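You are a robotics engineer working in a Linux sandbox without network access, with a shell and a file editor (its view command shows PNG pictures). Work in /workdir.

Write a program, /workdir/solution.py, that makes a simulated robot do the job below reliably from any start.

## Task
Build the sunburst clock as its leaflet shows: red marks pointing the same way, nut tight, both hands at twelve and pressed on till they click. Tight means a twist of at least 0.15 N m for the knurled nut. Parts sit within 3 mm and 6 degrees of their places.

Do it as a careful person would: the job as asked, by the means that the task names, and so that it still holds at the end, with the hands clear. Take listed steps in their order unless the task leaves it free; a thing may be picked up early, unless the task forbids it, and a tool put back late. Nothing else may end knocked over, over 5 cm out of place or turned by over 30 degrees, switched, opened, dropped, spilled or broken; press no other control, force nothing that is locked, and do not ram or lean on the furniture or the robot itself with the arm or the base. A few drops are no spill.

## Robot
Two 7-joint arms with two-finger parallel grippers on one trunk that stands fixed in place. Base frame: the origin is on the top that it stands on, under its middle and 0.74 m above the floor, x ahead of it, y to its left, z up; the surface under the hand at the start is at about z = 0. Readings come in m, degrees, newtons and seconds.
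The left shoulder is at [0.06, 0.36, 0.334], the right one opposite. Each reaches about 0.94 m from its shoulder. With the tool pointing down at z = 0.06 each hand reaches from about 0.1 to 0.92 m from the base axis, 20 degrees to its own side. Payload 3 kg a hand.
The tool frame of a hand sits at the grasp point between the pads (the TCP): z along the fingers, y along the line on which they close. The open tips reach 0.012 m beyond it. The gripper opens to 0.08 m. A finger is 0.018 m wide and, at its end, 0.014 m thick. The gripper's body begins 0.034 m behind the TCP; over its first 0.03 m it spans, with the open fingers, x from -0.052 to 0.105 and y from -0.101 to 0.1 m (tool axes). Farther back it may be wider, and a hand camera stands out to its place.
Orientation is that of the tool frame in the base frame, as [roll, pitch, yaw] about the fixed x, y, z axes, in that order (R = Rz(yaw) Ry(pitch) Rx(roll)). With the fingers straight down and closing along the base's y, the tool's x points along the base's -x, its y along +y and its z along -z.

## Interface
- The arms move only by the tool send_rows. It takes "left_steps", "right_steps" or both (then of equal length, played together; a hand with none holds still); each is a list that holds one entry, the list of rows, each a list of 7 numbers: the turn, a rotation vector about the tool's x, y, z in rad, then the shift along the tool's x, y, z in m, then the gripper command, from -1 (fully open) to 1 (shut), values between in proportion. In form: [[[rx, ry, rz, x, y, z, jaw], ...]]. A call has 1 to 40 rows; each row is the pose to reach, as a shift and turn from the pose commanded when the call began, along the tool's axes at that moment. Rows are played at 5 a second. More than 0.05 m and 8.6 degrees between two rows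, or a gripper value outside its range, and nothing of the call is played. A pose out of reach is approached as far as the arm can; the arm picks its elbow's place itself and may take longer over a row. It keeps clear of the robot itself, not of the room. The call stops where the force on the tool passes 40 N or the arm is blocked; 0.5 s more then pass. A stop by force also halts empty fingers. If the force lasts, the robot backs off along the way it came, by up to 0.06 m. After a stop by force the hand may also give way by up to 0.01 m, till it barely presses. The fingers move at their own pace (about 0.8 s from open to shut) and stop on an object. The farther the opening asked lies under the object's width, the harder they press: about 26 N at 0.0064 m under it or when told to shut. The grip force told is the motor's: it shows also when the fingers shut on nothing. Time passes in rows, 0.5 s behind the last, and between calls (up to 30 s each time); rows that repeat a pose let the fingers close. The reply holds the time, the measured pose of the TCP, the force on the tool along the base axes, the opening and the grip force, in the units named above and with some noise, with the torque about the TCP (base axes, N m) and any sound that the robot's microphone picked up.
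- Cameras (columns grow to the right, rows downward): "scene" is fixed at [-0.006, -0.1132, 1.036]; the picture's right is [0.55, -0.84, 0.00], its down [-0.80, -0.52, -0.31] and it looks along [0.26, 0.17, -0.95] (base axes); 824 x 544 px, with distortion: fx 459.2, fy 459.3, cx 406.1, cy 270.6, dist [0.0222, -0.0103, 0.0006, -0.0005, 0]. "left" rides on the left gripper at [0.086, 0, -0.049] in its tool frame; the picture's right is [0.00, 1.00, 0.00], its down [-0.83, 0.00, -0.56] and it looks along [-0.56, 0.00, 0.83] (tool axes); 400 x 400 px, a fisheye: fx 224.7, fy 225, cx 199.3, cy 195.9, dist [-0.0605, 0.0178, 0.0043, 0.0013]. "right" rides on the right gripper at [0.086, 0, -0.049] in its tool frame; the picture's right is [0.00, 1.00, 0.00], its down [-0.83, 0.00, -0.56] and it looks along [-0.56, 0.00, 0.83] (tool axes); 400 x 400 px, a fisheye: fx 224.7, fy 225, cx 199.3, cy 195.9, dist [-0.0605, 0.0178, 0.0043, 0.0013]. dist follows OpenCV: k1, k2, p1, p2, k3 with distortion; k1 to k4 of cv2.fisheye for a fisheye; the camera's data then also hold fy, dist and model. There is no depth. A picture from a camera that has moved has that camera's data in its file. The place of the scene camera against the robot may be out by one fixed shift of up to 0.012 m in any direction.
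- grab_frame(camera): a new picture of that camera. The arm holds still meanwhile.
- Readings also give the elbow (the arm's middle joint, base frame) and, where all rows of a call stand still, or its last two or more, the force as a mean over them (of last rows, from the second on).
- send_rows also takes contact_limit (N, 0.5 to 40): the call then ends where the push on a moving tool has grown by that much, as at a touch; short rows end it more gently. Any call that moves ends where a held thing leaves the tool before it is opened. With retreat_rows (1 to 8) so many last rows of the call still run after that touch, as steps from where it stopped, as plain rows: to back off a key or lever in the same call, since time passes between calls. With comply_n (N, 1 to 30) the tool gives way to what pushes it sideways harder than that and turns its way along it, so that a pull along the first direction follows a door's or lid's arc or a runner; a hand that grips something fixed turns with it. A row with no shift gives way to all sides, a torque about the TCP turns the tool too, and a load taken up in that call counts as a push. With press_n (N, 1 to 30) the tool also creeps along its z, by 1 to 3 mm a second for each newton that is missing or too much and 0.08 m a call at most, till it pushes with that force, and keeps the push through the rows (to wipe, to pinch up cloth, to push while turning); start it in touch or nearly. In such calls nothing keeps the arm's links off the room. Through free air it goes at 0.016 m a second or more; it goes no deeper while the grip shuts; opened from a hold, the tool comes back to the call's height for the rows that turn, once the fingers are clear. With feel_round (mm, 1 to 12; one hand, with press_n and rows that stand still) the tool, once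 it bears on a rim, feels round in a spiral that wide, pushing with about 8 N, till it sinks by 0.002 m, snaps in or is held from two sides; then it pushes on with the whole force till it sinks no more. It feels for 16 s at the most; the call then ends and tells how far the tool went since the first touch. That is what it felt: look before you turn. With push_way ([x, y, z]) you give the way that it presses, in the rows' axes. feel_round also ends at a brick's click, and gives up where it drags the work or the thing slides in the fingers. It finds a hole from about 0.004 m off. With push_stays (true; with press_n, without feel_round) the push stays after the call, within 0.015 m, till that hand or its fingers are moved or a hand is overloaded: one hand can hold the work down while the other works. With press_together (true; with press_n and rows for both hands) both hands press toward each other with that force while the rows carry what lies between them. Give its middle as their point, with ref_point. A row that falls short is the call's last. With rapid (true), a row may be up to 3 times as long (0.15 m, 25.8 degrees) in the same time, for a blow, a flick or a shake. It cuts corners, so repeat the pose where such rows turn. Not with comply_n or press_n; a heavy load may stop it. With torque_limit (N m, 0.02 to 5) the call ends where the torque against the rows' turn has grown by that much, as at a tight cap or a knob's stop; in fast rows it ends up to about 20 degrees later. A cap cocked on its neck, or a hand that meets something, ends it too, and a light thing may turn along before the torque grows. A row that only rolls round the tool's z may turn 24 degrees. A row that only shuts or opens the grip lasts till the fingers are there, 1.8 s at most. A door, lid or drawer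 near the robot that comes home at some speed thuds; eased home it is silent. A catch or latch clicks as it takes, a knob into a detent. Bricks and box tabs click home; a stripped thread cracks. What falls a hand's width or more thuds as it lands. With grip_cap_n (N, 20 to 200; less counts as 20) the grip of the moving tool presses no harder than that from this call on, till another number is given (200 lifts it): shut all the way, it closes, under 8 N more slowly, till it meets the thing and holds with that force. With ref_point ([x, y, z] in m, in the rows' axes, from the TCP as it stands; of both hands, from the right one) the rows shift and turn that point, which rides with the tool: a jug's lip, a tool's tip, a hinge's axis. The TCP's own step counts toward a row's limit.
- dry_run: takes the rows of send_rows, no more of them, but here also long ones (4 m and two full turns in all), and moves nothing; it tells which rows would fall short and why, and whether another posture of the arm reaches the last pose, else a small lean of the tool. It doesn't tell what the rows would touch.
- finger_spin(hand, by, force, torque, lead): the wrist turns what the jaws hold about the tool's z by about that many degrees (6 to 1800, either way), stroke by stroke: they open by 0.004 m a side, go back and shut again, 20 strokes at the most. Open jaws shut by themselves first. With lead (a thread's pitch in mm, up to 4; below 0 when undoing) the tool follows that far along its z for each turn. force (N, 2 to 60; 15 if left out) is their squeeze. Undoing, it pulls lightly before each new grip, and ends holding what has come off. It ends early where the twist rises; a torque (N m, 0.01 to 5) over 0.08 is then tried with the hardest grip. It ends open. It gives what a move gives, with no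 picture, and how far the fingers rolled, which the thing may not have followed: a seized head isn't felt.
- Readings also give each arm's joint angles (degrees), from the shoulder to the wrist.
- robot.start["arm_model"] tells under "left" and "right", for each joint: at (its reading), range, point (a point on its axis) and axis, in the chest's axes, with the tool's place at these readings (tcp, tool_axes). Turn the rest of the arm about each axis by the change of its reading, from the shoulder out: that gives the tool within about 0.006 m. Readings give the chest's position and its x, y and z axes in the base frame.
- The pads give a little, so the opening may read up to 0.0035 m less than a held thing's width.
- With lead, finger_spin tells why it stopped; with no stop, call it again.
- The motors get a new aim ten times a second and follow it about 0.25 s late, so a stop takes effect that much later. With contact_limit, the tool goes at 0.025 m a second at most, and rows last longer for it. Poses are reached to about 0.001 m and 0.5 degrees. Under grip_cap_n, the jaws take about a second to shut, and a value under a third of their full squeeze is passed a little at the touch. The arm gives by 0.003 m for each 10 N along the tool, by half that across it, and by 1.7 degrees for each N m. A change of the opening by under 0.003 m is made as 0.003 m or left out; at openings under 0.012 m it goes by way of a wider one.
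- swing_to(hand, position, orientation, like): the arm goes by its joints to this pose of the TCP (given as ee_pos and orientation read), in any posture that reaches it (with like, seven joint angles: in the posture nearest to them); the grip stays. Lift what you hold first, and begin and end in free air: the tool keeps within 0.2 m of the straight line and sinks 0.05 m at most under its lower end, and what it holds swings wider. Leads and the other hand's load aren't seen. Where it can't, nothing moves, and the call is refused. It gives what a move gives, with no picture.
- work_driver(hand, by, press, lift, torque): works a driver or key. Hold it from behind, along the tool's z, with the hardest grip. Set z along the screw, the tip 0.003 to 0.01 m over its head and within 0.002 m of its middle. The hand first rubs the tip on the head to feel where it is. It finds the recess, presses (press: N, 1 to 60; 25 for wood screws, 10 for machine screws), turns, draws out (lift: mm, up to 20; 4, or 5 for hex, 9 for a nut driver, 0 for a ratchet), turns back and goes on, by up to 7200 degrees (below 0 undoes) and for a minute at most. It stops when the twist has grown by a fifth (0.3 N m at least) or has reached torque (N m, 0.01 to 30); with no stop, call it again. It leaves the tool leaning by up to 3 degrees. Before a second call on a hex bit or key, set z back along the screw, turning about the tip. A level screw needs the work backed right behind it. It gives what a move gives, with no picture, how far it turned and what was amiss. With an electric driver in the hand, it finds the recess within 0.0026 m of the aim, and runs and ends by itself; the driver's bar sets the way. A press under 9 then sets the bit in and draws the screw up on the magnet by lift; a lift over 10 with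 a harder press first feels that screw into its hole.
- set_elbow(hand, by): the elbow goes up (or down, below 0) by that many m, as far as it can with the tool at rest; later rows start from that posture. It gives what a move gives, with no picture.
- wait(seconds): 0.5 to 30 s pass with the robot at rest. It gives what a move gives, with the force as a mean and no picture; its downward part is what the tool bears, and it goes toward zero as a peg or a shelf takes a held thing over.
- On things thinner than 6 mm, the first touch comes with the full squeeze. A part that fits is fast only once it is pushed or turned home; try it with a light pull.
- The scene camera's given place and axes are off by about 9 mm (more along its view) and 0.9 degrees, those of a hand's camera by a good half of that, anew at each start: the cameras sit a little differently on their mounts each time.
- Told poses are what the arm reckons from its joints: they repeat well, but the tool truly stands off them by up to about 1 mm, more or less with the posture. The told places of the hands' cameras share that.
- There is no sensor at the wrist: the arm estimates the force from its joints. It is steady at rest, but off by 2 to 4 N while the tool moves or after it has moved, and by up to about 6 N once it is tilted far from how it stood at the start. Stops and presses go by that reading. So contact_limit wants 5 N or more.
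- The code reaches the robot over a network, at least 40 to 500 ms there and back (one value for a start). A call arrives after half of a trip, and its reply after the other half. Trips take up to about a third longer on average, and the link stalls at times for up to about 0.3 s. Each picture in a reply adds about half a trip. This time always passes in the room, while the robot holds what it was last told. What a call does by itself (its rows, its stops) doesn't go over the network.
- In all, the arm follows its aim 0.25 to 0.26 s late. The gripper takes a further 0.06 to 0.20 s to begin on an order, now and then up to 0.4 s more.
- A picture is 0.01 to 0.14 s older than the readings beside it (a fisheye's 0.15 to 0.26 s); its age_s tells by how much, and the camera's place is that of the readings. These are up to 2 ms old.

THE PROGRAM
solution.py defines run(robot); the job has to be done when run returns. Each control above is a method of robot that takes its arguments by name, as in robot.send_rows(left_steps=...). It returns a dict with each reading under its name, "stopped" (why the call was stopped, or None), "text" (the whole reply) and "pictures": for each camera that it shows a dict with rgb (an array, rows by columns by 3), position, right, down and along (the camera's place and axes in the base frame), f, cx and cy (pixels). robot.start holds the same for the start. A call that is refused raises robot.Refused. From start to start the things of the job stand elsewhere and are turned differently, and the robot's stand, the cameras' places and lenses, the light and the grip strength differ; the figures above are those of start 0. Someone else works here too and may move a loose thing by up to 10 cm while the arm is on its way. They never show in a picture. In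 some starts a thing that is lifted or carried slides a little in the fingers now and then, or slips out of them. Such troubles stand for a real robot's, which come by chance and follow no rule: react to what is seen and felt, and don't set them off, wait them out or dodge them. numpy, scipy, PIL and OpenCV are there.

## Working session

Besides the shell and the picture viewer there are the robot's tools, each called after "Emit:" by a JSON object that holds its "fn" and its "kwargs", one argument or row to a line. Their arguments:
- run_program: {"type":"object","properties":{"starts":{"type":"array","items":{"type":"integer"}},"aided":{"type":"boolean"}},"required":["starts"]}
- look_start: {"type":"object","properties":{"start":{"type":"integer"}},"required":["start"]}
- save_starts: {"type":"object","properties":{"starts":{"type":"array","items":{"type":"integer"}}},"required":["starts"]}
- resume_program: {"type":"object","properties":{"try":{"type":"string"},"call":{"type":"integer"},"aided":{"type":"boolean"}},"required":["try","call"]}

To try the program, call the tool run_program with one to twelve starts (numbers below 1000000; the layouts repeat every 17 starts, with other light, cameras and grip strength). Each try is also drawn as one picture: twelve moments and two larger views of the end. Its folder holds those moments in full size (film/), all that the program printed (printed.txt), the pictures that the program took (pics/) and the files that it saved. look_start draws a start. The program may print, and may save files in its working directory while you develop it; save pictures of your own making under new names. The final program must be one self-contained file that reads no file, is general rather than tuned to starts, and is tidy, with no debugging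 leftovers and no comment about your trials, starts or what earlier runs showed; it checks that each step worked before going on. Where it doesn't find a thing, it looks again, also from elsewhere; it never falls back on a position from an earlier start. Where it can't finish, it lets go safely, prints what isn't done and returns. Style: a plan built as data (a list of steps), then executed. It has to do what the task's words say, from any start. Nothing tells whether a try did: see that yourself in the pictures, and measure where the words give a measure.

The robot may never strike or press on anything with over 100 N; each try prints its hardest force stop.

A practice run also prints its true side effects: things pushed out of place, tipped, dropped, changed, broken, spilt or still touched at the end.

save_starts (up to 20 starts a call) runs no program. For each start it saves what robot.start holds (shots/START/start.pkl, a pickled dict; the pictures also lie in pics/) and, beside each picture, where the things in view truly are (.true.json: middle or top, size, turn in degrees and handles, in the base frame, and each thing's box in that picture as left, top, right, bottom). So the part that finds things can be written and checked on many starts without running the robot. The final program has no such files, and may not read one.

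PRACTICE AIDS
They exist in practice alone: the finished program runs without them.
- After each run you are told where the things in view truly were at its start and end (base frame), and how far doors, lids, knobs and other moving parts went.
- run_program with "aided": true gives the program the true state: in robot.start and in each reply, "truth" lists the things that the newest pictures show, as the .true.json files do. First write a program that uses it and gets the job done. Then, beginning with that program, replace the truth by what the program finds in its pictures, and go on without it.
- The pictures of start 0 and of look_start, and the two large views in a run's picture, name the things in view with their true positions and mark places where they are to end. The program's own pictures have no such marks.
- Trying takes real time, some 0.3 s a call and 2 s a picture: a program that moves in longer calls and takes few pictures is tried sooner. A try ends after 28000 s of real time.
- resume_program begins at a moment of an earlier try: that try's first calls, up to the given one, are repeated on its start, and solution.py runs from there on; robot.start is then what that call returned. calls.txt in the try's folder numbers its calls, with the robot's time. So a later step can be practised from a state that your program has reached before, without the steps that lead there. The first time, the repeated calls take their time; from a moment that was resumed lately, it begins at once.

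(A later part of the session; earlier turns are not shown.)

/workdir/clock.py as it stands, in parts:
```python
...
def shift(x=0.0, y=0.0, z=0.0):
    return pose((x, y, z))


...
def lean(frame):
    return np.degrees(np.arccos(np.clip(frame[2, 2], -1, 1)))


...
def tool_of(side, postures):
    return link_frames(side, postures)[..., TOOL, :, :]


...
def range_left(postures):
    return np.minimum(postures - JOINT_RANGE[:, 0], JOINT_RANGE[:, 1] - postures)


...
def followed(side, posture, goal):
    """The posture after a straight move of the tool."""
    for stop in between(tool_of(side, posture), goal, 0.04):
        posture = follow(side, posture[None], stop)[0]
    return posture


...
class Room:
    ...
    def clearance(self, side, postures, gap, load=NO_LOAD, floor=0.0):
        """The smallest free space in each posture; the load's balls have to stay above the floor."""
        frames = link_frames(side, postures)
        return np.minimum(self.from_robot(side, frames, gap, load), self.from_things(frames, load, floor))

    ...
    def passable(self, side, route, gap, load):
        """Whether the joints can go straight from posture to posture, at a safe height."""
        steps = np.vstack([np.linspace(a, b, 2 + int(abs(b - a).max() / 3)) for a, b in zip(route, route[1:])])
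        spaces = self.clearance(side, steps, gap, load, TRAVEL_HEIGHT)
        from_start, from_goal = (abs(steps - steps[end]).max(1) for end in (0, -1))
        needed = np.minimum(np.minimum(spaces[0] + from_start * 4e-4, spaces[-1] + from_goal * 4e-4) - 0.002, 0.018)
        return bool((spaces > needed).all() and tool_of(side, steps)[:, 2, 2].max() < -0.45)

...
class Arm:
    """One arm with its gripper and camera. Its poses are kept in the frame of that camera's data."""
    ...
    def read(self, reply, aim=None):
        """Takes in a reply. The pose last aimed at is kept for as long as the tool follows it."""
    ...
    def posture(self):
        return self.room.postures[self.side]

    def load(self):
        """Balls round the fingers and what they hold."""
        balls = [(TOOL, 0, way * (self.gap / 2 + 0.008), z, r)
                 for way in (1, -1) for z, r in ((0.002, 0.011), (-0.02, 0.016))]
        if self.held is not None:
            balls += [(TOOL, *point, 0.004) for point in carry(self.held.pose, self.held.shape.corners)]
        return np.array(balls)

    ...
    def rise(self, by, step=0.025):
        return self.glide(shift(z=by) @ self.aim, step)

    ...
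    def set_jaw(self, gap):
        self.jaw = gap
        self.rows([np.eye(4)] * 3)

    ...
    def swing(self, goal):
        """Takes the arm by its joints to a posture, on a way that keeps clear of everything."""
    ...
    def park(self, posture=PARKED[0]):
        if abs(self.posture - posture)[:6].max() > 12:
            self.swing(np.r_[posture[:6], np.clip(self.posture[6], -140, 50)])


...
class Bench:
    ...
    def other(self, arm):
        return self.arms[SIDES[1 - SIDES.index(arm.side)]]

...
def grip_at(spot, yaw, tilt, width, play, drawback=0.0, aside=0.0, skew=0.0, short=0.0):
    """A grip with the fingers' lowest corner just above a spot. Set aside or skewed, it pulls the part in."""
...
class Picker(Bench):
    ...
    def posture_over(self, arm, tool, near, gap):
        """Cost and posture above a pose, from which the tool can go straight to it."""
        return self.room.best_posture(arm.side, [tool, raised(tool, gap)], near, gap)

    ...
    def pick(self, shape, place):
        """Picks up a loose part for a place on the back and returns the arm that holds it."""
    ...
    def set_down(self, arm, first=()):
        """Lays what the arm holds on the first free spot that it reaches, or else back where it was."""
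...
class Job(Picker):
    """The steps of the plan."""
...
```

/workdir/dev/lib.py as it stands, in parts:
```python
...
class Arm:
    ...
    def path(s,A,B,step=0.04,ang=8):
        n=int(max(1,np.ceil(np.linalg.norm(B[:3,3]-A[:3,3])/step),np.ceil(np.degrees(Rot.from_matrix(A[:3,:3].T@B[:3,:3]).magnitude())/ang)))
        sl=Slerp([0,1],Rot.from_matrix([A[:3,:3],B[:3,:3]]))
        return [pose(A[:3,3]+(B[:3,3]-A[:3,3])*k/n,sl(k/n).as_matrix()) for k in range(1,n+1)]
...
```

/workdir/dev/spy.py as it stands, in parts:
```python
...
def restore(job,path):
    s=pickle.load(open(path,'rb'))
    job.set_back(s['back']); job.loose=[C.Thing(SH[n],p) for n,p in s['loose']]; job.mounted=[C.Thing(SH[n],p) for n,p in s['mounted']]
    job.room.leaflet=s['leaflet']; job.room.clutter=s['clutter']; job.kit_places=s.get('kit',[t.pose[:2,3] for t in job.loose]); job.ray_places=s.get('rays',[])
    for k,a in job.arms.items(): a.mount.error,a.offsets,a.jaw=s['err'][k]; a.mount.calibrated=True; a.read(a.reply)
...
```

```bash
cd /workdir && sed -n '/== 11/,$p' runs/036_start21/log.txt | cut -c1-250 | grep -v recognise | tail -n +71 | grep -v "feel_height\|close_on"; sed -n '/== 3/,/== 4/p' runs/036_start18/log.txt | grep -v "recognise\|fit_held" | cut -c1-200
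```

```text
   fit#572 take minute hand q=0.89 n=140 d=[ 0.63 -0.04  0.    0.   -0.01 -0.1 ] at=[ 250.03 -390.94   -0.  ]
   fit#582 take minute hand q=0.94 n=67 d=[-0.84 -0.21  0.   -0.    0.04  0.07] at=[ 249.26 -391.33    0.  ]
 #585 swing_to REFUSED it found no way there; nothing moved
 #586 swing_to REFUSED it found no way there; nothing moved
 #588 swing_to REFUSED it found no way there; nothing moved
 #589 swing_to REFUSED it found no way there; nothing moved
 #590 swing_to REFUSED it found no way there; nothing moved
 #591 swing_to REFUSED it found no way there; nothing moved
 #592 swing_to REFUSED it found no way there; nothing moved
 #593 swing_to REFUSED it found no way there; nothing moved
 #594 swing_to REFUSED it found no way there; nothing moved
 #595 swing_to REFUSED it found no way there; nothing moved
 #596 swing_to REFUSED it found no way there; nothing moved
 #597 swing_to REFUSED it found no way there; nothing moved
 #598 swing_to REFUSED it found no way there; nothing moved
   fit#616 seek minute hand q=0.51 n=117 d=[ 3.29  1.87  0.2  -0.   -0.05 -3.08] at=[ 619.55 -747.31    0.2 ]
choice ('right', 'cost 9.7 drawback 4.2 yaw -150 tilt 10 x -0 open 23 parked -50.0', array([-30.,  40.,  -5., 104.,  11.,  27., -20.]), array([ 619.55, -747.31,    0.2 ]))
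choice ('right', 'cost 5.6 drawback 2.5 yaw -140 tilt 10 x -0 open 18 parked -50.0', array([-31.,  40.,  -4., 104.,  13.,  28., -32.]), array([ 619.55, -747.31,    0.2 ]))
 #618 approach r {} z=428.3 F=[0.6, -1.6, -1.7] T=0.01 gap=0.018/0.2 ['heard: thud']
 #620 approach r {} z=202.1 F=[-0.2, -3.2, -2.1] T=0.12 gap=0.018/0.3 ['stopped (right hand): the force on the tool passed its limit at 40 N (the readings are from after the stop); t']
 #625 set_down r {'contact_limit': 8.0} z=17.2 F=[-0.9, -3.7, 0.0] T=0.0 gap=0.018/0.0 
 #626 set_down r {'contact_limit': 6.0} z=12.3 F=[0.6, -2.1, -1.3] T=0.01 gap=0.0181/0.8 
choice ('right', 'cost 6.9 drawback 0.0 yaw 0 tilt 0 x 0 open 23 parked -50.0', array([-35.,   7.,  33., 162., 162., -12.,   3.]), array([ 249.26, -391.33,    0.  ]))
choice ('right', 'cost 14.6 drawback 6.8 yaw -105 tilt 10 x -0 open 23 parked -50.0', array([-31.,  41.,  -5., 100.,  21.,  36., -73.]), array([ 619.55, -747.31,    0.2 ]))
choice ('right', 'cost 8.3 drawback 2.6 yaw -110 tilt 0 x -15 open 49 parked -50.0', array([-26.,  41.,  -9.,  99.,   9.,  41., -56.]), array([ 619.55, -747.31,    0.2 ]))
 #636 approach r {} z=131.9 F=[0.0, -1.2, -1.0] T=-0.04 gap=0.0491/0.0 ['heard: thud']
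 #637 approach r {} z=110.1 F=[-8.1, -2.0, -3.5] T=0.04 gap=0.0491/0.3 ['stopped (right hand): the force on the tool passed its limit at 40 N (the readings are from after the stop); t']
choice ('right', 'cost 16.6 drawback 4.2 yaw -150 tilt 10 x -0 open 23 parked -50.0', array([-28.,  40.,  -7., 104.,  14.,  27., -22.]), array([ 619.55, -747.31,    0.2 ]))
choice ('right', 'cost 9.0 drawback 5.3 yaw 80 tilt 38 x -0 open 18 parked -50.0', array([-38.,  41.,  -1., 102.,  64.,  40.,  62.]), array([ 619.55, -747.31,    0.2 ]))
 #640 approach r {} z=130.7 F=[-2.3, -0.9, 0.0] T=0.02 gap=0.0181/0.2 ['stopped (right hand): the force on the tool passed its limit at 45 N (the readings are from after the stop); t']
== end call 642 t=995.4 real=2054
== 3 long brown ray at 8 call 112 t=171.7 real=334
choice None
choice ('left', 'cost 14.0 drawback 9.9 yaw -168 tilt 20 x -41 open 30 parked -50.0', array([ 19.,  16.,  13., 155., 146., -30.,  -6.]), array([246.88, 397.75,  10.42]))
   fit#119 confirm short teal ray q=0.86 n=76 d=[ 0.85 -0.72 -0.24  0.03  0.1  -0.17] at=[294.   405.86   9.95]
 #120 approach l {'contact_limit': 8.0} z=43.0 F=[1.4, 0.0, 0.7] T=0.3 gap=0.0306/0.2 
   fit#122 approach long brown ray q=0.63 n=90 d=[-0.01  0.2   0.26  0.01 -0.01  0.32] at=[247.2  397.92  10.6 ]
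 #123 close_on l {'contact_limit': 7.0} z=27.0 F=[1.5, 1.0, -0.2] T=0.28 gap=0.0306/0.0 
choice None
choice ('left', 'cost 13.7 drawback 9.2 yaw 168 tilt 10 x 45 open 28 parked -50.0', array([ 38.,   3., -34., 168., 138., -12., -49.]), array([247.2 , 397.92,  10.6 ]))
   fit#133 confirm short teal ray q=0.99 n=76 d=[ 2.6  -1.59 -0.02  0.06 -0.07 -0.87] at=[295.26 408.64   9.93]
 #134 approach l {'contact_limit': 8.0} z=67.3 F=[1.0, 0.1, -0.1] T=0.19 gap=0.0279/0.0 
 #135 approach l {'contact_limit': 8.0} z=67.3 F=[1.0, 0.1, -0.2] T=0.17 gap=0.0279/0.0 
 #136 approach l {'contact_limit': 8.0} z=67.3 F=[1.0, 0.1, -0.3] T=0.18 gap=0.0279/0.0 
choice None
choice ('left', 'cost 11.6 drawback 8.4 yaw -0 tilt 45 x -41 open 26 parked -50.0', array([ 15.,   0.,  19., 166., -36.,  55., -11.]), array([244.06, 404.71,  10.3 ]))
   fit#145 confirm short teal ray q=0.79 n=76 d=[ 0.42 -0.03 -0.09 -0.05 -0.08  0.01] at=[295.24 409.07   9.84]
 #146 approach l {'contact_limit': 8.0} z=43.8 F=[2.0, 1.4, -0.6] T=0.36 gap=0.0279/0.0 
   fit#148 approach long brown ray q=0.70 n=90 d=[ 0.01 -0.46  0.45  0.02  0.08  0.15] at=[244.44 405.07  10.86]
 #149 close_on l {'contact_limit': 7.0} z=28.2 F=[2.3, 0.5, 1.4] T=0.33 gap=0.0279/0.0 
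 #156 set_down l {'contact_limit': 8.0} z=31.8 F=[3.0, 0.9, 1.2] T=0.34 gap=0.0156/25.5 
 #157 set_down l {'contact_limit': 6.0} z=26.4 F=[3.0, -0.4, 1.7] T=0.4 gap=0.0156/25.0 
choice ('left', 'cost 7.6 drawback 1.5 yaw 180 tilt 0 x -25 open 29 parked -50.0', array([  36.,   19.,  -51.,  148., -141.,  -24., -131.]), array([339.23, 412.74,  10.59]))
   fit#166 confirm short teal ray q=0.90 n=70 d=[ 0.55  0.85  0.18  0.01 -0.1  -0.09] at=[294.34 409.52  10.03]
   fit#166 confirm short teal ray q=0.86 n=70 d=[ 2.95 -1.46 -0.02  0.   -0.03 -0.53] at=[387.84 423.52   9.79]
choice ('left', 'cost 6.1 drawback 0.0 yaw 180 tilt 0 x 0 open 32 parked -50.0', array([  27.,   19.,  -52.,  148., -141.,  -24., -141.]), array([336.33, 430.71,  10.69]))
   fit#171 confirm short teal ray q=0.82 n=76 d=[-0.44  0.1  -0.25  0.04 -0.    0.3 ] at=[294.29 409.07   9.78]
   fit#171 confirm short teal ray q=0.86 n=76 d=[-0.32 -0.29 -0.35 -0.01 -0.12 -0.05] at=[388.17 423.25   9.43]
 #172 approach l {'contact_limit': 8.0} z=40.8 F=[1.1, 0.5, -1.2] T=0.29 gap=0.0326/0.0 
   fit#174 approach long brown ray q=0.87 n=90 d=[ 0.33  0.18  0.26 -0.01 -0.03  0.12] at=[336.2  430.65  11.13]
   fit#174 take long brown ray q=0.87 n=180 d=[-0.33 -0.04  0.14 -0.03  0.09 -0.06] at=[336.29 430.33  11.27]
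 #175 close_on l {'contact_limit': 7.0} z=24.7 F=[-0.3, 0.4, 0.1] T=0.18 gap=0.0326/0.1 
   fit#178 take long brown ray q=0.79 n=85 d=[-0.16  0.21 -0.01 -0.04 -0.01  0.01] at=[336.11 430.13  11.26]
   fit#183 see_back clock back q=0.93 n=285 d=[ 0.07 -1.    0.04 -0.05  0.03 -0.03] at=[341.01 135.1    0.6 ]
 #184 lower l {'contact_limit': 8.0} z=43.2 F=[1.6, -1.1, -0.8] T=0.22 gap=0.0253/25.0 
   fit#186 see_back clock back q=0.90 n=207 d=[-0.05 -0.07  0.3  -0.06 -0.02 -0.  ] at=[340.95 135.04   0.9 ]
 #188 lower l {'contact_limit': 6.0} z=33.1 F=[1.6, -0.8, 1.5] T=0.33 gap=0.0255/25.6 
   offset [ 0.18 -0.1   0.45 -0.23  0.09  0.54]
   offset [ 0.18 -0.1   0.45 -0.23  0.09  0.54]
   offset [ 0.18 -0.1   0.45 -0.23  0.09  0.54]
   fit#192 see_back clock back q=0.90 n=276 d=[ 0.02  0.06 -0.38  0.07  0.01 -0.01] at=[340.97 135.1    0.52]
   fit#192 in_place long brown ray q=0.82 n=90 d=[-0.16 -0.01  0.4  -0.22  0.24  0.43] at=[307.48 216.3   18.95]
== 4 short teal ray at 2 call 192 t=282.7 real=487
```

View /workdir/runs/036_start21/film.png

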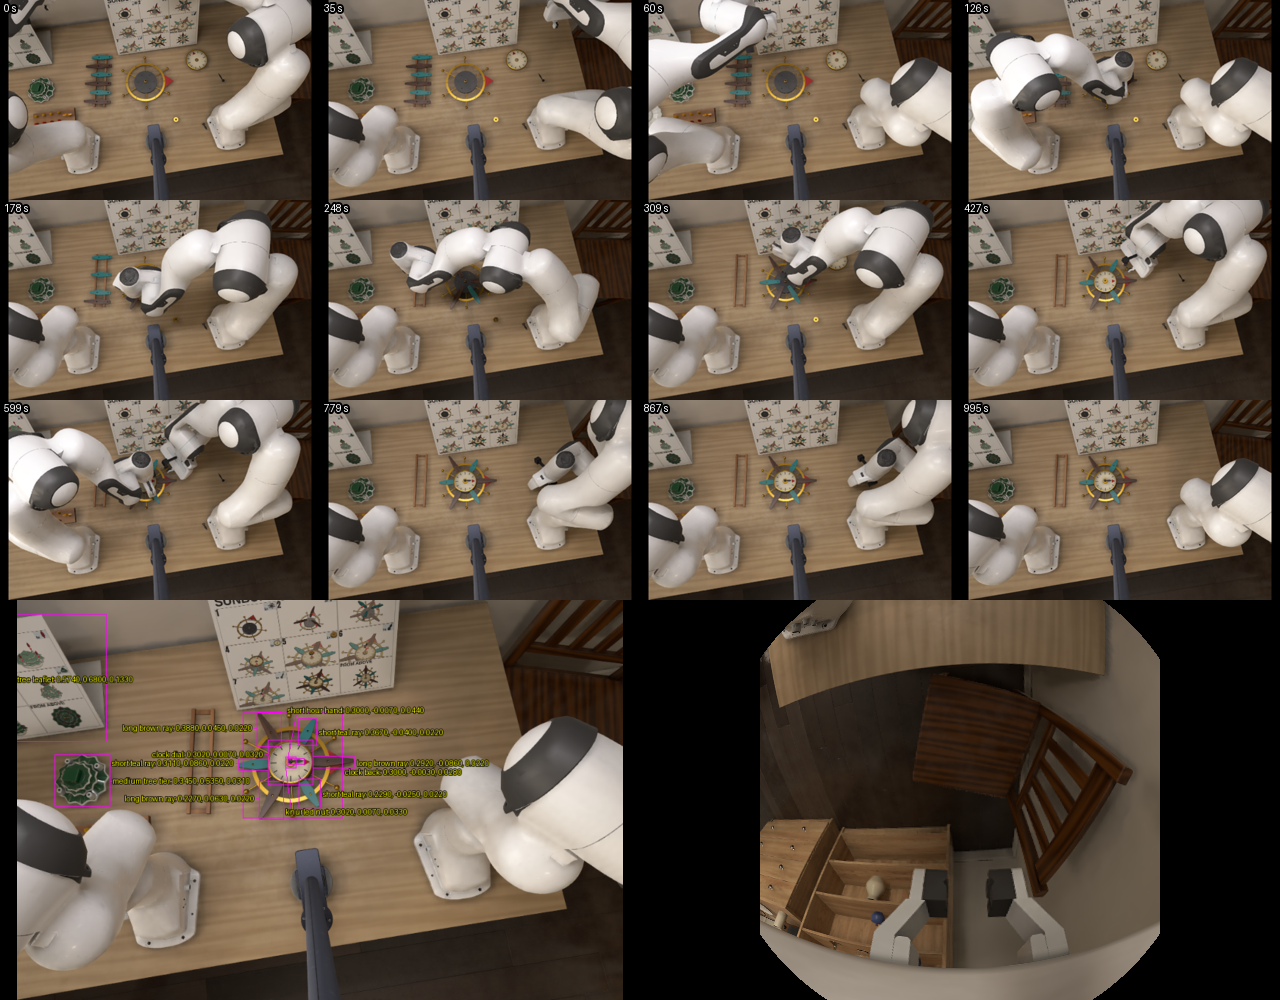

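```bash
cd /workdir && cat > dev/probe8.py <<'EOF'
import sys; sys.path[:0]=['/workdir','/workdir/dev']
import spy, clock as C, numpy as np
def run(robot):
    job=C.Job(robot); spy.restore(job,'/workdir/runs/036_start21/state10.pkl')
    for a in job.arms.values(): a.jaw=0.08; a.rise(0.05)
    arm=job.arms['right']; job.other(arm).park()
    start=np.array([16.,7,-32,162,-162,-13,-53])
    hop0=C.Arm.hop
    def hop(self,p):
        t=C.tool_of(self.side,p)
        try: hop0(self,p); print('  ok     ',p.round(),(t[:3,3]*1e3).round(),'tilt',round(180-C.lean(t)),'got',self.posture.round())
        except robot.Refused as e: print('  REFUSED',p.round(),(t[:3,3]*1e3).round(),'tilt',round(180-C.lean(t)),'from',self.posture.round(),e); raise
    C.Arm.hop=hop
    grip=C.grip_at((0,0,0),0,0,0.012,0.011)
    place=C.shift(z=0.048)
    for gap in (0.024,0.011):
        arm.set_jaw(gap); print('to start',gap); arm.swing(start)
        goal=job.posture_over(arm,job.back@place@grip.tool,arm.posture,arm.gap)[1]
        print('goal',goal.round())
        try: arm.swing(goal)
        except C.Setback as e: print(e)
EOF
cat > solution.py <<'EOF'
import sys; sys.path[:0]=['/workdir','/workdir/dev']
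import probe8
def run(robot): probe8.run(robot)
EOF
python - <<'EOF'
import json,glob,numpy as np
np.set_printoptions(precision=0,suppress=True,linewidth=200)
import os
print(sorted(os.listdir('shots'),key=int))
for k in range(17):
    T={}
    for f in glob.glob(f'shots/{k}/**/*.true.json',recursive=True):
        d=json.load(open(f)); d=d if isinstance(d,list) else d.get('things',d)
        for t in d: T[(t['name'],tuple(np.round(t.get('middle',t.get('top',[0,0,0]))[:2],3)))]=t
    names={}
    for (n,p) in T: names.setdefault(n,[]).append(np.array(p)*1e3)
    L=names.get('clock leaflet',[np.array([np.nan]*2)])[0]
    print(k,'leaflet',L,{n.split()[-2 if 'hand' in n or 'ray' in n else -1]:(np.array(v)[[0,-1]][:1 if len(v)==1 else 2]-L).round().tolist() for n,v in names.items() if any(w in n for w in('clock back','dial','nut','hand','rest','chair','table'))})
EOF
```

```text
['0', '1', '2', '3', '4', '5', '6', '7', '8', '9', '10', '11', '12', '13', '14', '15', '16']
0 leaflet [0. 0.] {'back': [[0.0, 0.0]], 'dial': [[0.0, 0.0]], 'nut': [[0.0, 0.0]], 'hour': [[0.0, 0.0]], 'minute': [[0.0, 0.0]], 'ray': [[0.0, 0.0]]}
1 leaflet [0. 0.] {'back': [[0.0, 0.0]], 'dial': [[0.0, 0.0]], 'nut': [[0.0, 0.0]], 'hour': [[0.0, 0.0]], 'minute': [[0.0, 0.0]], 'ray': [[0.0, 0.0]]}
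2 leaflet [0. 0.] {'back': [[0.0, 0.0]], 'dial': [[0.0, 0.0]], 'nut': [[0.0, 0.0]], 'hour': [[0.0, 0.0]], 'minute': [[0.0, 0.0]], 'ray': [[0.0, 0.0]]}
3 leaflet [0. 0.] {'back': [[0.0, 0.0]], 'dial': [[0.0, 0.0]], 'nut': [[0.0, 0.0]], 'hour': [[0.0, 0.0]], 'minute': [[0.0, 0.0]], 'ray': [[0.0, 0.0]]}
4 leaflet [0. 0.] {'back': [[0.0, 0.0]], 'dial': [[0.0, 0.0]], 'nut': [[0.0, 0.0]], 'hour': [[0.0, 0.0]], 'minute': [[0.0, 0.0]], 'ray': [[0.0, 0.0]]}
5 leaflet [0. 0.] {'back': [[0.0, 0.0]], 'dial': [[0.0, 0.0]], 'nut': [[0.0, 0.0]], 'hour': [[0.0, 0.0]], 'minute': [[0.0, 0.0]], 'ray': [[0.0, 0.0]]}
6 leaflet [0. 0.] {'back': [[0.0, 0.0]], 'dial': [[0.0, 0.0]], 'nut': [[0.0, 0.0]], 'hour': [[0.0, 0.0]], 'minute': [[0.0, 0.0]], 'ray': [[0.0, 0.0]]}
7 leaflet [0. 0.] {'back': [[0.0, 0.0]], 'dial': [[0.0, 0.0]], 'nut': [[0.0, 0.0]], 'hour': [[0.0, 0.0]], 'minute': [[0.0, 0.0]], 'ray': [[0.0, 0.0]]}
8 leaflet [0. 0.] {'back': [[0.0, 0.0]], 'dial': [[0.0, 0.0]], 'nut': [[0.0, 0.0]], 'hour': [[0.0, 0.0]], 'minute': [[0.0, 0.0]], 'ray': [[0.0, 0.0]]}
9 leaflet [0. 0.] {'back': [[0.0, 0.0]], 'dial': [[0.0, 0.0]], 'nut': [[0.0, 0.0]], 'hour': [[0.0, 0.0]], 'minute': [[0.0, 0.0]], 'ray': [[0.0, 0.0]]}
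10 leaflet [0. 0.] {'back': [[0.0, 0.0]], 'dial': [[0.0, 0.0]], 'nut': [[0.0, 0.0]], 'hour': [[0.0, 0.0]], 'minute': [[0.0, 0.0]], 'ray': [[0.0, 0.0]]}
11 leaflet [0. 0.] {'back': [[0.0, 0.0]], 'dial': [[0.0, 0.0]], 'nut': [[0.0, 0.0]], 'hour': [[0.0, 0.0]], 'minute': [[0.0, 0.0]], 'ray': [[0.0, 0.0]]}
12 leaflet [0. 0.] {'back': [[0.0, 0.0]], 'dial': [[0.0, 0.0]], 'nut': [[0.0, 0.0]], 'hour': [[0.0, 0.0]], 'minute': [[0.0, 0.0]], 'ray': [[0.0, 0.0]]}
13 leaflet [0. 0.] {'back': [[0.0, 0.0]], 'dial': [[0.0, 0.0]], 'nut': [[0.0, 0.0]], 'hour': [[0.0, 0.0]], 'minute': [[0.0, 0.0]], 'ray': [[0.0, 0.0]]}
14 leaflet [0. 0.] {'back': [[0.0, 0.0]], 'dial': [[0.0, 0.0]], 'nut': [[0.0, 0.0]], 'hour': [[0.0, 0.0]], 'minute': [[0.0, 0.0]], 'ray': [[0.0, 0.0]]}
15 leaflet [0. 0.] {'back': [[0.0, 0.0]], 'dial': [[0.0, 0.0]], 'nut': [[0.0, 0.0]], 'hour': [[0.0, 0.0]], 'minute': [[0.0, 0.0]], 'ray': [[0.0, 0.0]]}
16 leaflet [0. 0.] {'back': [[0.0, 0.0]], 'dial': [[0.0, 0.0]], 'nut': [[0.0, 0.0]], 'hour': [[0.0, 0.0]], 'minute': [[0.0, 0.0]], 'ray': [[0.0, 0.0]]}
```

Emit:
{"fn": "run_program", "kwargs": {
  "starts": [21],
  "aided": true
}}

```text
start 21: the program ran to its end; ended at 43 s after 24 calls; force stops 0; side effects: none; picture: runs/037_start21/film.png
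truly, at the start (base frame, m): clock back middle [0.301, -0.004, 0.028], turned 174.0 degrees; long brown ray middle [0.239, 0.26, 0.014], turned 79.0 degrees; long brown ray middle [0.331, 0.246, 0.014], turned 81.0 degrees; long brown ray middle [0.423, 0.232, 0.014], turned 83.0 degrees; short teal ray middle [0.282, 0.239, 0.014], turned 79.0 degrees; short teal ray middle [0.375, 0.225, 0.014], turned 81.0 degrees; short teal ray middle [0.468, 0.211, 0.014], turned 83.0 degrees; clock dial middle [0.382, -0.277, 0.007], turned -78.0 degrees; knurled nut middle [0.09, -0.115, 0.005], turned 69.0 degrees; short hour hand middle [0.033, -0.252, 0.005], turned 112.0 degrees; long minute hand middle [0.271, -0.383, 0.005], turned -70.0 degrees; clock leaflet middle [0.568, -0.084, 0.133], turned -90.0 degrees; tree leaflet middle [0.574, 0.68, 0.133], turned -90.0 degrees; medium tree tier middle [0.345, 0.535, 0.031], turned -108.0 degrees; ray rest middle [0.35, 0.234, 0.005], turned -99.0 degrees
truly, at the end (base frame, m): clock back middle [0.301, -0.004, 0.028], turned 174.0 degrees; long brown ray middle [0.239, 0.26, 0.014], turned 79.0 degrees; long brown ray middle [0.331, 0.246, 0.014], turned 81.0 degrees; long brown ray middle [0.423, 0.232, 0.014], turned 83.0 degrees; short teal ray middle [0.282, 0.239, 0.014], turned 79.0 degrees; short teal ray middle [0.375, 0.225, 0.014], turned 81.0 degrees; short teal ray middle [0.468, 0.211, 0.014], turned 83.0 degrees; clock dial middle [0.382, -0.277, 0.007], turned -78.0 degrees; knurled nut middle [0.09, -0.115, 0.005], turned 69.0 degrees; short hour hand middle [0.033, -0.252, 0.005], turned 112.0 degrees; long minute hand middle [0.271, -0.383, 0.005], turned -70.0 degrees; ray rest middle [0.35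, 0.234, 0.005], turned -99.0 degrees; clock leaflet middle [0.568, -0.084, 0.133], turned -90.0 degrees; tree leaflet middle [0.574, 0.68, 0.133], turned -90.0 degrees; tree base middle [0.235, 0.7, 0.026], turned -90.0 degrees; small tree tier middle [0.39, 0.81, 0.03], turned -70.0 degrees
 -4. 132. -35.  48.  -9.] [ 588. -317.  320.] tilt 27 got [ 10.  -7.   1. 132. -34.  48.  -9.]
  ok      [ 16. -25. -12. 157. -68.  35. -35.] [ 498. -362.  292.] tilt 41 got [ 16. -25. -12. 157. -68.  35. -35.]
  ok      [  16.   -9.  -22.  159. -115.   11.  -44.] [ 447. -347.  162.] tilt 34 got [  15.   -9.  -20.  159. -116.   11.  -43.]
  ok      [  16.    7.  -32.  162. -162.  -13.  -53.] [ 250. -389.   75.] tilt 0 got [  17.    7.  -33.  162. -162.  -13.  -53.]
goal [  -2.   10.   56.  149.  -19.   27. -193.]
  ok      [  36.   -3.  -42.  162. -161.  -21.  -20.] [ 264. -323.  120.] tilt 9 got [  25.   -3.  -32.  162. -159.  -21.  -23.]
  ok      [  20.   -3.   -6.  158. -106.   -3.  -82.] [ 390. -174.  148.] tilt 25 got [  20.   -3.   -6.  157. -108.   -3.  -80.]
  ok      [   5.   -3.   31.  153.  -51.   14. -144.] [415. -75. 172.] tilt 23 got [  13.   -2.   23.  153.  -52.   15. -143.]
  ok      [ -11.   -2.   68.  149.    4.   32. -206.] [302.   8. 162.] tilt 0 got [  -4.   -2.   61.  149.    3.   32. -205.]
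  ok      [  -2.   10.   56.  149.  -19.   27. -193.] [302.   8. 122.] tilt 0 got [  -3.   11.   56.  148.  -20.   27. -193.]
to start 0.011
  ok      [ -12.   -2.   69.  149.    3.   32. -206.] [302.   8. 162.] tilt 0 got [  -9.   -2.   66.  149.    3.   32. -206.]
  ok      [   4.   -2.   32.  153.  -52.   14. -145.] [416. -76. 171.] tilt 23 got [   3.   -2.   33.  153.  -51.   14. -146.]
  ok      [  19.   -3.   -5.  158. -106.   -3.  -83.] [ 391. -176.  147.] tilt 25 got [   9.   -3.    6.  157. -108.   -3.  -82.]
  ok      [  35.   -3.  -42.  162. -161.  -21.  -22.] [ 265. -326.  120.] tilt 9 got [  21.   -3.  -29.  162. -159.  -21.  -25.]
  ok      [  16.    7.  -32.  162. -162.  -13.  -53.] [ 250. -389.   75.] tilt 0 got [  15.    7.  -30.  162. -163.  -13.  -51.]
goal [  -2.   10.   56.  149.  -19.   27. -193.]
  ok      [  32.   -3.  -39.  162. -161.  -21.  -22.] [ 265. -327.  119.] tilt 8 got [  22.   -2.  -30.  162. -160.  -21.  -24.]
  ok      [  18.   -3.   -4.  158. -106.   -3.  -84.] [ 391. -176.  146.] tilt 24 got [  18.   -3.   -4.  158. -104.   -3.  -86.]
  ok      [   3.   -2.   32.  153.  -51.   14. -145.] [416. -76. 171.] tilt 23 got [  11.   -2.   25.  153.  -52.   14. -144.]
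  ok      [ -11.   -2.   68.  149.    4.   32. -206.] [302.   8. 162.] tilt 0 got [   4.   -1.   53.  149.    2.   32. -205.]
  ok      [  -2.   10.   56.  149.  -19.   27. -193.] [302.   8. 122.] tilt 0 got [  -3.   11.   57.  149.  -20.   26. -192.]
```

```bash
cd /workdir && cat > dev/probe8.py <<'EOF'
import sys; sys.path[:0]=['/workdir','/workdir/dev']
import spy, clock as C, numpy as np
def run(robot):
    job=C.Job(robot); spy.restore(job,'/workdir/runs/036_start21/state10.pkl'); job.mounted=[]
    for a in job.arms.values(): a.jaw=0.08; a.rise(0.05)
    place=C.shift(z=0.048)
    arm=job.pick(C.MINUTE_HAND,place)
    print(arm.side,arm.posture.round(),arm.gap)
    home=arm.posture.copy(); T=C.tool_of('right',home)
    def hop(p,name=''):
        t=C.tool_of(arm.side,p); a=arm.posture.copy()
        way=C.tool_of(arm.side,np.linspace(a,p,20))
        info=f"{name} {p.round()} {(t[:3,3]*1e3).round()} tilt {180-C.lean(t):.0f} maxtilt {max(180-C.lean(w) for w in way):.0f} minz {way[:,2,3].min()*1e3:.0f}"
        try: arm.hop(p); print('ok ',info); return True
        except robot.Refused as e: print('REF',info); return False
    A=np.array
    for name,p in [('a',A([36.,-3,-42,162,-161,-21,-20])),('b',A([20.,-3,-6,158,-106,-3,-82])),('c',A([16.,-9,-22,159,-115,11,-44])),
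                   ('up40',C.followed('right',home,C.shift(z=.04)@T)),('up100',C.followed('right',home,C.shift(z=.1)@T)),('out',C.followed('right',home,C.shift(.06,0,.02)@T)),
                   *[(f'q5+{d}',home+[0,-3,0,0,d,0,0]) for d in(10,30,60)],*[(f'q6+{d}',home+[0,0,0,0,0,d,0]) for d in(5,10,20,30,45)],('q7',home+[0,0,0,0,0,0,60]),('q1',home+[40,0,0,0,0,0,0])]:
        if hop(p,name): hop(home,'  back')
EOF
python - <<'EOF'
import json,glob
f=glob.glob('shots/0/**/*.true.json',recursive=True)[0]; print(open(f).read()[:600])
EOF
```

```text
{"time_s": 0.0, "things": [{"name": "clock back", "centre": [0.25, -0.027, 0.028], "size": [0.278, 0.263, 0.056], "yaw": 96.0, "tilt": 0, "foot_top_z": [0.0, 0.056], "box": [375, 244, 483, 360]}, {"name": "long brown ray", "centre": [0.166, 0.268, 0.014], "size": [0.132, 0.027, 0.008], "yaw": 89.0, "tilt": 0, "foot_top_z": [0.01, 0.018], "box": [278, 250, 326, 284]}, {"name": "long brown ray", "centre": [0.26, 0.27, 0.014], "size": [0.132, 0.027, 0.008], "yaw": 91.0, "tilt": 0, "foot_top_z": [0.01, 0.018], "box": [301, 221, 349, 252]}, {"name": "long brown ray", "centre": [0.353, 0.272, 0.014]
```

Emit:
{"fn": "run_program", "kwargs": {
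  "starts": [21],
  "aided": true
}}

```text
start 21: the program ran to its end; ended at 75 s after 52 calls; force stops 0; side effects: clock minute is still touched; picture: runs/038_start21/film.png
truly, at the start (base frame, m): clock back middle [0.301, -0.004, 0.028], turned 174.0 degrees; long brown ray middle [0.239, 0.26, 0.014], turned 79.0 degrees; long brown ray middle [0.331, 0.246, 0.014], turned 81.0 degrees; long brown ray middle [0.423, 0.232, 0.014], turned 83.0 degrees; short teal ray middle [0.282, 0.239, 0.014], turned 79.0 degrees; short teal ray middle [0.375, 0.225, 0.014], turned 81.0 degrees; short teal ray middle [0.468, 0.211, 0.014], turned 83.0 degrees; clock dial middle [0.382, -0.277, 0.007], turned -78.0 degrees; knurled nut middle [0.09, -0.115, 0.005], turned 69.0 degrees; short hour hand middle [0.033, -0.252, 0.005], turned 112.0 degrees; long minute hand middle [0.271, -0.383, 0.005], turned -70.0 degrees; clock leaflet middle [0.568, -0.084, 0.133], turned -90.0 degrees; tree leaflet middle [0.574, 0.68, 0.133], turned -90.0 degrees; medium tree tier middle [0.345, 0.535, 0.031], turned -108.0 degrees; ray rest middle [0.35, 0.234, 0.005], turned -99.0 degrees
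truly, at the end (base frame, m): clock back middle [0.301, -0.004, 0.028], turned 174.0 degrees; long brown ray middle [0.239, 0.26, 0.014], turned 79.0 degrees; long brown ray middle [0.331, 0.246, 0.014], turned 81.0 degrees; long brown ray middle [0.423, 0.232, 0.014], turned 83.0 degrees; short teal ray middle [0.282, 0.239, 0.014], turned 79.0 degrees; short teal ray middle [0.375, 0.225, 0.014], turned 81.0 degrees; short teal ray middle [0.468, 0.211, 0.014], turned 83.0 degrees; clock dial middle [0.382, -0.277, 0.007], turned -78.0 degrees; knurled nut middle [0.09, -0.115, 0.005], turned 69.0 degrees; short hour hand middle [0.033, -0.252, 0.005], turned 112.0 degrees; long minute hand middle [0.272, -0.387, 0.063], turned -81.0 degrees; tree leaflet middle [0.574, 0.68, 0.133], turned -90.0 degrees; tree base middle [0.235, 0.7, 0.026], turned -90.0 degrees; small tree tier middle [0.39, 0.81, 0.03], turned -70.0 degrees; medium tree tier middle [0.345, 0.535, 0.031], turned -108.0 degrees; clock leaflet middle [0.568, -0.084, 0.133], turned -90.0 degrees
axtilt 24 minz 73
REF c [  16.   -9.  -22.  159. -115.   11.  -44.] [ 450. -347.  166.] tilt 34 maxtilt 34 minz 73
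REF up40 [  49.   -4.  -55.  162. -189.  -20.  -18.] [ 250. -391.  113.] tilt 0 maxtilt 1 minz 73
REF up100 [  52.  -24.  -48.  164. -211.  -37.   12.] [ 250. -391.  173.] tilt 0 maxtilt 5 minz 73
ok  out [  28.   11.  -42.  152. -159.  -21.  -53.] [ 310. -391.   93.] tilt 0 maxtilt 0 minz 73
ok    back [  21.    8.  -40.  163. -157.  -12.  -60.] [ 250. -391.   73.] tilt 0 maxtilt 0 minz 73
ok  q5+10 [  21.    5.  -40.  163. -147.  -12.  -60.] [ 279. -370.   84.] tilt 5 maxtilt 5 minz 73
ok    back [  21.    8.  -40.  163. -157.  -12.  -60.] [ 250. -391.   73.] tilt 0 maxtilt 5 minz 73
ok  q5+30 [  21.    5.  -40.  163. -127.  -12.  -60.] [ 318. -348.   89.] tilt 9 maxtilt 9 minz 73
ok    back [  21.    8.  -40.  163. -157.  -12.  -60.] [ 250. -391.   73.] tilt 0 maxtilt 9 minz 73
ok  q5+60 [ 21.   5. -40. 163. -97. -12. -60.] [ 384. -342.  103.] tilt 15 maxtilt 15 minz 73
ok    back [  21.    8.  -40.  163. -157.  -12.  -60.] [ 250. -391.   73.] tilt 0 maxtilt 15 minz 73
ok  q6+5 [  21.    8.  -40.  163. -157.   -8.  -60.] [ 264. -403.   66.] tilt 5 maxtilt 5 minz 66
ok    back [  21.    8.  -40.  163. -157.  -12.  -60.] [ 250. -391.   73.] tilt 0 maxtilt 5 minz 66
ok  q6+10 [  21.    8.  -40.  163. -157.   -2.  -60.] [ 279. -415.   61.] tilt 10 maxtilt 10 minz 61
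ok    back [  21.    8.  -40.  163. -157.  -12.  -60.] [ 250. -391.   73.] tilt 0 maxtilt 10 minz 61
ok  q6+20 [  21.    8.  -40.  163. -157.    8.  -60.] [ 308. -441.   55.] tilt 20 maxtilt 20 minz 55
ok    back [  21.    8.  -40.  163. -157.  -12.  -60.] [ 250. -391.   73.] tilt 0 maxtilt 20 minz 55
ok  q6+30 [  21.    8.  -40.  163. -157.   18.  -60.] [ 338. -466.   57.] tilt 30 maxtilt 30 minz 55
ok    back [  21.    8.  -40.  163. -157.  -12.  -60.] [ 250. -391.   73.] tilt 0 maxtilt 30 minz 55
ok  q6+45 [  21.    8.  -40.  163. -157.   32.  -60.] [ 382. -503.   72.] tilt 45 maxtilt 45 minz 55
ok    back [  21.    8.  -40.  163. -157.  -12.  -60.] [ 250. -391.   73.] tilt 0 maxtilt 45 minz 55
ok  q7 [  21.    8.  -40.  163. -157.  -12.   -0.] [ 250. -391.   73.] tilt 0 maxtilt 0 minz 73
ok    back [  21.    8.  -40.  163. -157.  -12.  -60.] [ 250. -391.   73.] tilt 0 maxtilt 0 minz 73
ok  q1 [  61.    8.  -40.  163. -157.  -12.  -60.] [ 226. -262.   73.] tilt 0 maxtilt 0 minz 73
ok    back [  21.    8.  -40.  163. -157.  -12.  -60.] [ 250. -391.   73.] tilt 0 maxtilt 0 minz 73
```

```bash
cd /workdir && cat runs/038_start21/printed.txt
```

```text
right [  21.    8.  -40.  163. -157.  -12.  -60.] 0.011
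ok  a [  36.   -3.  -42.  162. -161.  -21.  -20.] [ 263. -322.  120.] tilt 9 maxtilt 9 minz 73
ok    back [  21.    8.  -40.  163. -157.  -12.  -60.] [ 250. -391.   73.] tilt 0 maxtilt 9 minz 73
ok  b [  20.   -3.   -6.  158. -106.   -3.  -82.] [ 390. -179.  146.] tilt 24 maxtilt 24 minz 73
ok    back [  21.    8.  -40.  163. -157.  -12.  -60.] [ 250. -391.   73.] tilt 0 maxtilt 24 minz 73
REF c [  16.   -9.  -22.  159. -115.   11.  -44.] [ 450. -347.  166.] tilt 34 maxtilt 34 minz 73
REF up40 [  49.   -4.  -55.  162. -189.  -20.  -18.] [ 250. -391.  113.] tilt 0 maxtilt 1 minz 73
REF up100 [  52.  -24.  -48.  164. -211.  -37.   12.] [ 250. -391.  173.] tilt 0 maxtilt 5 minz 73
ok  out [  28.   11.  -42.  152. -159.  -21.  -53.] [ 310. -391.   93.] tilt 0 maxtilt 0 minz 73
ok    back [  21.    8.  -40.  163. -157.  -12.  -60.] [ 250. -391.   73.] tilt 0 maxtilt 0 minz 73
ok  q5+10 [  21.    5.  -40.  163. -147.  -12.  -60.] [ 279. -370.   84.] tilt 5 maxtilt 5 minz 73
ok    back [  21.    8.  -40.  163. -157.  -12.  -60.] [ 250. -391.   73.] tilt 0 maxtilt 5 minz 73
ok  q5+30 [  21.    5.  -40.  163. -127.  -12.  -60.] [ 318. -348.   89.] tilt 9 maxtilt 9 minz 73
ok    back [  21.    8.  -40.  163. -157.  -12.  -60.] [ 250. -391.   73.] tilt 0 maxtilt 9 minz 73
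ok  q5+60 [ 21.   5. -40. 163. -97. -12. -60.] [ 384. -342.  103.] tilt 15 maxtilt 15 minz 73
ok    back [  21.    8.  -40.  163. -157.  -12.  -60.] [ 250. -391.   73.] tilt 0 maxtilt 15 minz 73
ok  q6+5 [  21.    8.  -40.  163. -157.   -8.  -60.] [ 264. -403.   66.] tilt 5 maxtilt 5 minz 66
ok    back [  21.    8.  -40.  163. -157.  -12.  -60.] [ 250. -391.   73.] tilt 0 maxtilt 5 minz 66
ok  q6+10 [  21.    8.  -40.  163. -157.   -2.  -60.] [ 279. -415.   61.] tilt 10 maxtilt 10 minz 61
ok    back [  21.    8.  -40.  163. -157.  -12.  -60.] [ 250. -391.   73.] tilt 0 maxtilt 10 minz 61
ok  q6+20 [  21.    8.  -40.  163. -157.    8.  -60.] [ 308. -441.   55.] tilt 20 maxtilt 20 minz 55
ok    back [  21.    8.  -40.  163. -157.  -12.  -60.] [ 250. -391.   73.] tilt 0 maxtilt 20 minz 55
ok  q6+30 [  21.    8.  -40.  163. -157.   18.  -60.] [ 338. -466.   57.] tilt 30 maxtilt 30 minz 55
ok    back [  21.    8.  -40.  163. -157.  -12.  -60.] [ 250. -391.   73.] tilt 0 maxtilt 30 minz 55
ok  q6+45 [  21.    8.  -40.  163. -157.   32.  -60.] [ 382. -503.   72.] tilt 45 maxtilt 45 minz 55
ok    back [  21.    8.  -40.  163. -157.  -12.  -60.] [ 250. -391.   73.] tilt 0 maxtilt 45 minz 55
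ok  q7 [  21.    8.  -40.  163. -157.  -12.   -0.] [ 250. -391.   73.] tilt 0 maxtilt 0 minz 73
ok    back [  21.    8.  -40.  163. -157.  -12.  -60.] [ 250. -391.   73.] tilt 0 maxtilt 0 minz 73
ok  q1 [  61.    8.  -40.  163. -157.  -12.  -60.] [ 226. -262.   73.] tilt 0 maxtilt 0 minz 73
ok    back [  21.    8.  -40.  163. -157.  -12.  -60.] [ 250. -391.   73.] tilt 0 maxtilt 0 minz 73
```

```bash
cd /workdir && cat > dev/probe8.py <<'EOF'
import sys,pickle; sys.path[:0]=['/workdir','/workdir/dev']
import spy, clock as C, numpy as np
def run(robot):
    job=C.Job(robot); spy.restore(job,'/workdir/runs/036_start21/state10.pkl'); job.mounted=[]
    for a in job.arms.values(): a.jaw=0.08; a.rise(0.05)
    place=C.shift(z=0.048)
    arm=job.pick(C.MINUTE_HAND,place)
    home=arm.posture.copy(); rng=np.random.default_rng(1); data=[]
    def hop(p,loaded):
        a=arm.posture.copy()
        try: arm.hop(p); ok=True
        except robot.Refused as e: ok=False
        data.append((a,p,arm.posture.copy(),ok,loaded)); return ok
    print('goal',job.posture_over(arm,job.goal(arm,place),arm.posture,arm.gap)[1].round())
    refused=[]; trail=[home]
    while len(data)<170:
        s=arm.posture.copy()
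        p=s+rng.uniform(-1,1,7)*C.LONGEST_SWING*[.7,.6,.7,.6,.9,.7,.5]
        t=C.tool_of('right',p)
        if C.range_left(p).min()<3 or not job.room.passable('right',[s,p],arm.gap,arm.load()) or job.room.clearance('right',p[None],arm.gap,arm.load(),0.062)[0]<0.018 or t[1,3]<-0.45 or t[1,3]>0.1 or t[2,3]>0.35 or (p[4]>-60 and rng.random()<.8): continue
        if not hop(p,True): refused.append((s,p))
    try:
        job.set_down(arm)
    except C.Setback as e: print(e)
    if arm.held is None:
        for s,p in refused[:25]:
            try: arm.swing(s); hop(p,False)
            except C.Setback as e: print(e)
    pickle.dump(data,open('hops.pkl','wb'))
    print(len(refused),[d[3] for d in data if not d[4]])
EOF
python - <<'EOF'
import json,glob,numpy as np
for k in range(17):
    T={}
    for f in glob.glob(f'shots/{k}/**/*.true.json',recursive=True):
        for t in json.load(open(f))['things']: T[(t['name'],tuple(t.get('centre',t.get('top'))[:2]))]=t
    names={}
    for (n,p) in T: names.setdefault(n,[]).append(np.array(p)*1e3)
    L=names['clock leaflet'][0]
    print(k,'leaflet',L.round().astype(int).tolist(),{n.split()[-2 if 'hand' in n else -1]:(v[0]-L).round().astype(int).tolist() for n,v in names.items() if any(w in n for w in('clock back','dial','nut','hand','rest','chair','table'))})
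EOF
```

```text
0 leaflet [518, -62] {'back': [-268, 35], 'dial': [-234, -302], 'nut': [-297, -182], 'hour': [-516, -60], 'minute': [-466, -155], 'rest': [-237, 324]}
1 leaflet [615, 105] {'back': [-264, 30], 'dial': [-206, -246], 'nut': [-331, -277], 'hour': [-381, -181], 'minute': [-536, -305], 'rest': [-254, 308]}
2 leaflet [674, -10] {'back': [-377, 71], 'dial': [-192, -246], 'nut': [-226, -109], 'hour': [-406, -170], 'minute': [-404, -293], 'rest': [-297, 320]}
3 leaflet [674, 40] {'back': [-435, 55], 'dial': [-273, -208], 'nut': [-502, -140], 'hour': [-407, -209], 'minute': [-363, -307], 'rest': [-317, 304]}
4 leaflet [568, -84] {'back': [-267, 80], 'dial': [-186, -193], 'nut': [-478, -31], 'hour': [-535, -168], 'minute': [-297, -299], 'rest': [-218, 318]}
5 leaflet [660, 82] {'back': [-356, -20], 'dial': [-216, -340], 'nut': [-348, -257], 'hour': [-353, -318], 'minute': [-425, -340], 'rest': [-343, 246]}
6 leaflet [659, 53] {'back': [-308, 46], 'dial': [-300, -289], 'nut': [-404, -144], 'hour': [-550, -118], 'minute': [-471, -352], 'rest': [-271, 314]}
7 leaflet [655, -76] {'back': [-269, 51], 'dial': [-374, -338], 'nut': [-443, 19], 'hour': [-503, -75], 'minute': [-340, -164], 'rest': [-219, 325]}
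8 leaflet [667, -62] {'back': [-309, 69], 'dial': [-201, -200], 'nut': [-479, -113], 'hour': [-396, -118], 'minute': [-284, -371], 'rest': [-216, 303]}
9 leaflet [603, 7] {'back': [-338, 102], 'dial': [-191, -173], 'nut': [-329, -87], 'hour': [-417, -146], 'minute': [-381, -258], 'rest': [-231, 338]}
10 leaflet [674, 40] {'back': [-309, 59], 'dial': [-210, -235], 'nut': [-452, -214], 'hour': [-421, -125], 'minute': [-438, -372], 'rest': [-318, 322]}
11 leaflet [619, -35] {'back': [-307, 71], 'dial': [-236, -213], 'nut': [-520, -82], 'hour': [-454, -239], 'minute': [-459, -159], 'rest': [-202, 320]}
12 leaflet [612, -316] {'back': [-264, 69], 'dial': [-180, -314], 'nut': [-308, -167], 'hour': [-355, -241], 'minute': [-491, -344], 'rest': [-331, 340]}
13 leaflet [666, -120] {'back': [-260, 122], 'dial': [-190, -113], 'nut': [-383, -59], 'hour': [-333, -84], 'minute': [-393, -226], 'rest': [-282, 377]}
14 leaflet [631, -183] {'back': [-406, 174], 'dial': [-383, -124], 'nut': [-416, -21], 'hour': [-283, -30], 'minute': [-184, -62], 'rest': [-247, 410]}
15 leaflet [619, -51] {'back': [-289, 106], 'dial': [-194, -217], 'nut': [-318, -158], 'hour': [-305, -225], 'minute': [-364, -284], 'rest': [-312, 372]}
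16 leaflet [674, -110] {'back': [-379, 48], 'dial': [-208, -226], 'nut': [-555, -94], 'hour': [-439, -201], 'minute': [-362, -313], 'rest': [-363, 287]}
```

Emit:
{"fn": "run_program", "kwargs": {
  "starts": [21],
  "aided": true
}}

```text
start 21: the program crashed; ended at 211 s after 136 calls; force stops 0; side effects: none; picture: runs/039_start21/film.png
truly, at the start (base frame, m): clock back middle [0.301, -0.004, 0.028], turned 174.0 degrees; long brown ray middle [0.239, 0.26, 0.014], turned 79.0 degrees; long brown ray middle [0.331, 0.246, 0.014], turned 81.0 degrees; long brown ray middle [0.423, 0.232, 0.014], turned 83.0 degrees; short teal ray middle [0.282, 0.239, 0.014], turned 79.0 degrees; short teal ray middle [0.375, 0.225, 0.014], turned 81.0 degrees; short teal ray middle [0.468, 0.211, 0.014], turned 83.0 degrees; clock dial middle [0.382, -0.277, 0.007], turned -78.0 degrees; knurled nut middle [0.09, -0.115, 0.005], turned 69.0 degrees; short hour hand middle [0.033, -0.252, 0.005], turned 112.0 degrees; long minute hand middle [0.271, -0.383, 0.005], turned -70.0 degrees; clock leaflet middle [0.568, -0.084, 0.133], turned -90.0 degrees; tree leaflet middle [0.574, 0.68, 0.133], turned -90.0 degrees; medium tree tier middle [0.345, 0.535, 0.031], turned -108.0 degrees; ray rest middle [0.35, 0.234, 0.005], turned -99.0 degrees
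truly, at the end (base frame, m): clock back middle [0.301, -0.004, 0.028], turned 174.0 degrees; long brown ray middle [0.239, 0.26, 0.014], turned 79.0 degrees; long brown ray middle [0.331, 0.246, 0.014], turned 81.0 degrees; long brown ray middle [0.423, 0.232, 0.014], turned 83.0 degrees; short teal ray middle [0.282, 0.239, 0.014], turned 79.0 degrees; short teal ray middle [0.375, 0.225, 0.014], turned 81.0 degrees; short teal ray middle [0.468, 0.211, 0.014], turned 83.0 degrees; clock dial middle [0.382, -0.277, 0.007], turned -78.0 degrees; knurled nut middle [0.09, -0.115, 0.005], turned 69.0 degrees; short hour hand middle [0.033, -0.252, 0.005], turned 112.0 degrees; long minute hand middle [0.33, -0.31, 0.002], turned -143.0 degrees; clock leaflet middle [0.568, -0.084, 0.133], turned -90.0 degrees; tree leaflet middle [0.574, 0.68, 0.133], turned -90.0 degrees; tree base middle [0.235, 0.7, 0.026], turned -90.0 degrees; small tree tier middle [0.39, 0.81, 0.03], turned -70.0 degrees; medium tree tier middle [0.345, 0.535, 0.031], turned -108.0 degrees
goal [ 35.   6.  21. 149.  -5.  25. -24.]
Traceback (most recent call last):
  File "solution.py", line 3, in run
    def run(robot): probe8.run(robot)
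                    ~~~~~~~~~~^^^^^^^
  File "/workdir/dev/probe8.py", line 21, in run
    if not hop(p,True): refused.append((s,p))
           ~~~^^^^^^^^
  File "/workdir/dev/probe8.py", line 11, in hop
    try: arm.hop(p); ok=True
         ~~~~~~~^^^
  File "/workdir/clock.py", line 903, in hop
    raise Setback(f"the {self.side} arm was stopped ({reply['stopped']})")
clock.Setback: the right arm was stopped (stopped (right hand): the held thing left the tool; the commanded pose is now the measured one)
```

```bash
cd /workdir && python - <<'EOF'
s=open('dev/probe8.py').read()
s=s.replace("        data.append((a,p,arm.posture.copy(),ok,loaded)); return ok","        data.append((a,p,arm.posture.copy(),ok,loaded)); pickle.dump(data,open('hops.pkl','wb')); return ok")
s=s.replace("len(data)<170","len(data)<110")
open('dev/probe8.py','w').write(s)
EOF
```

```text
(no output)
```

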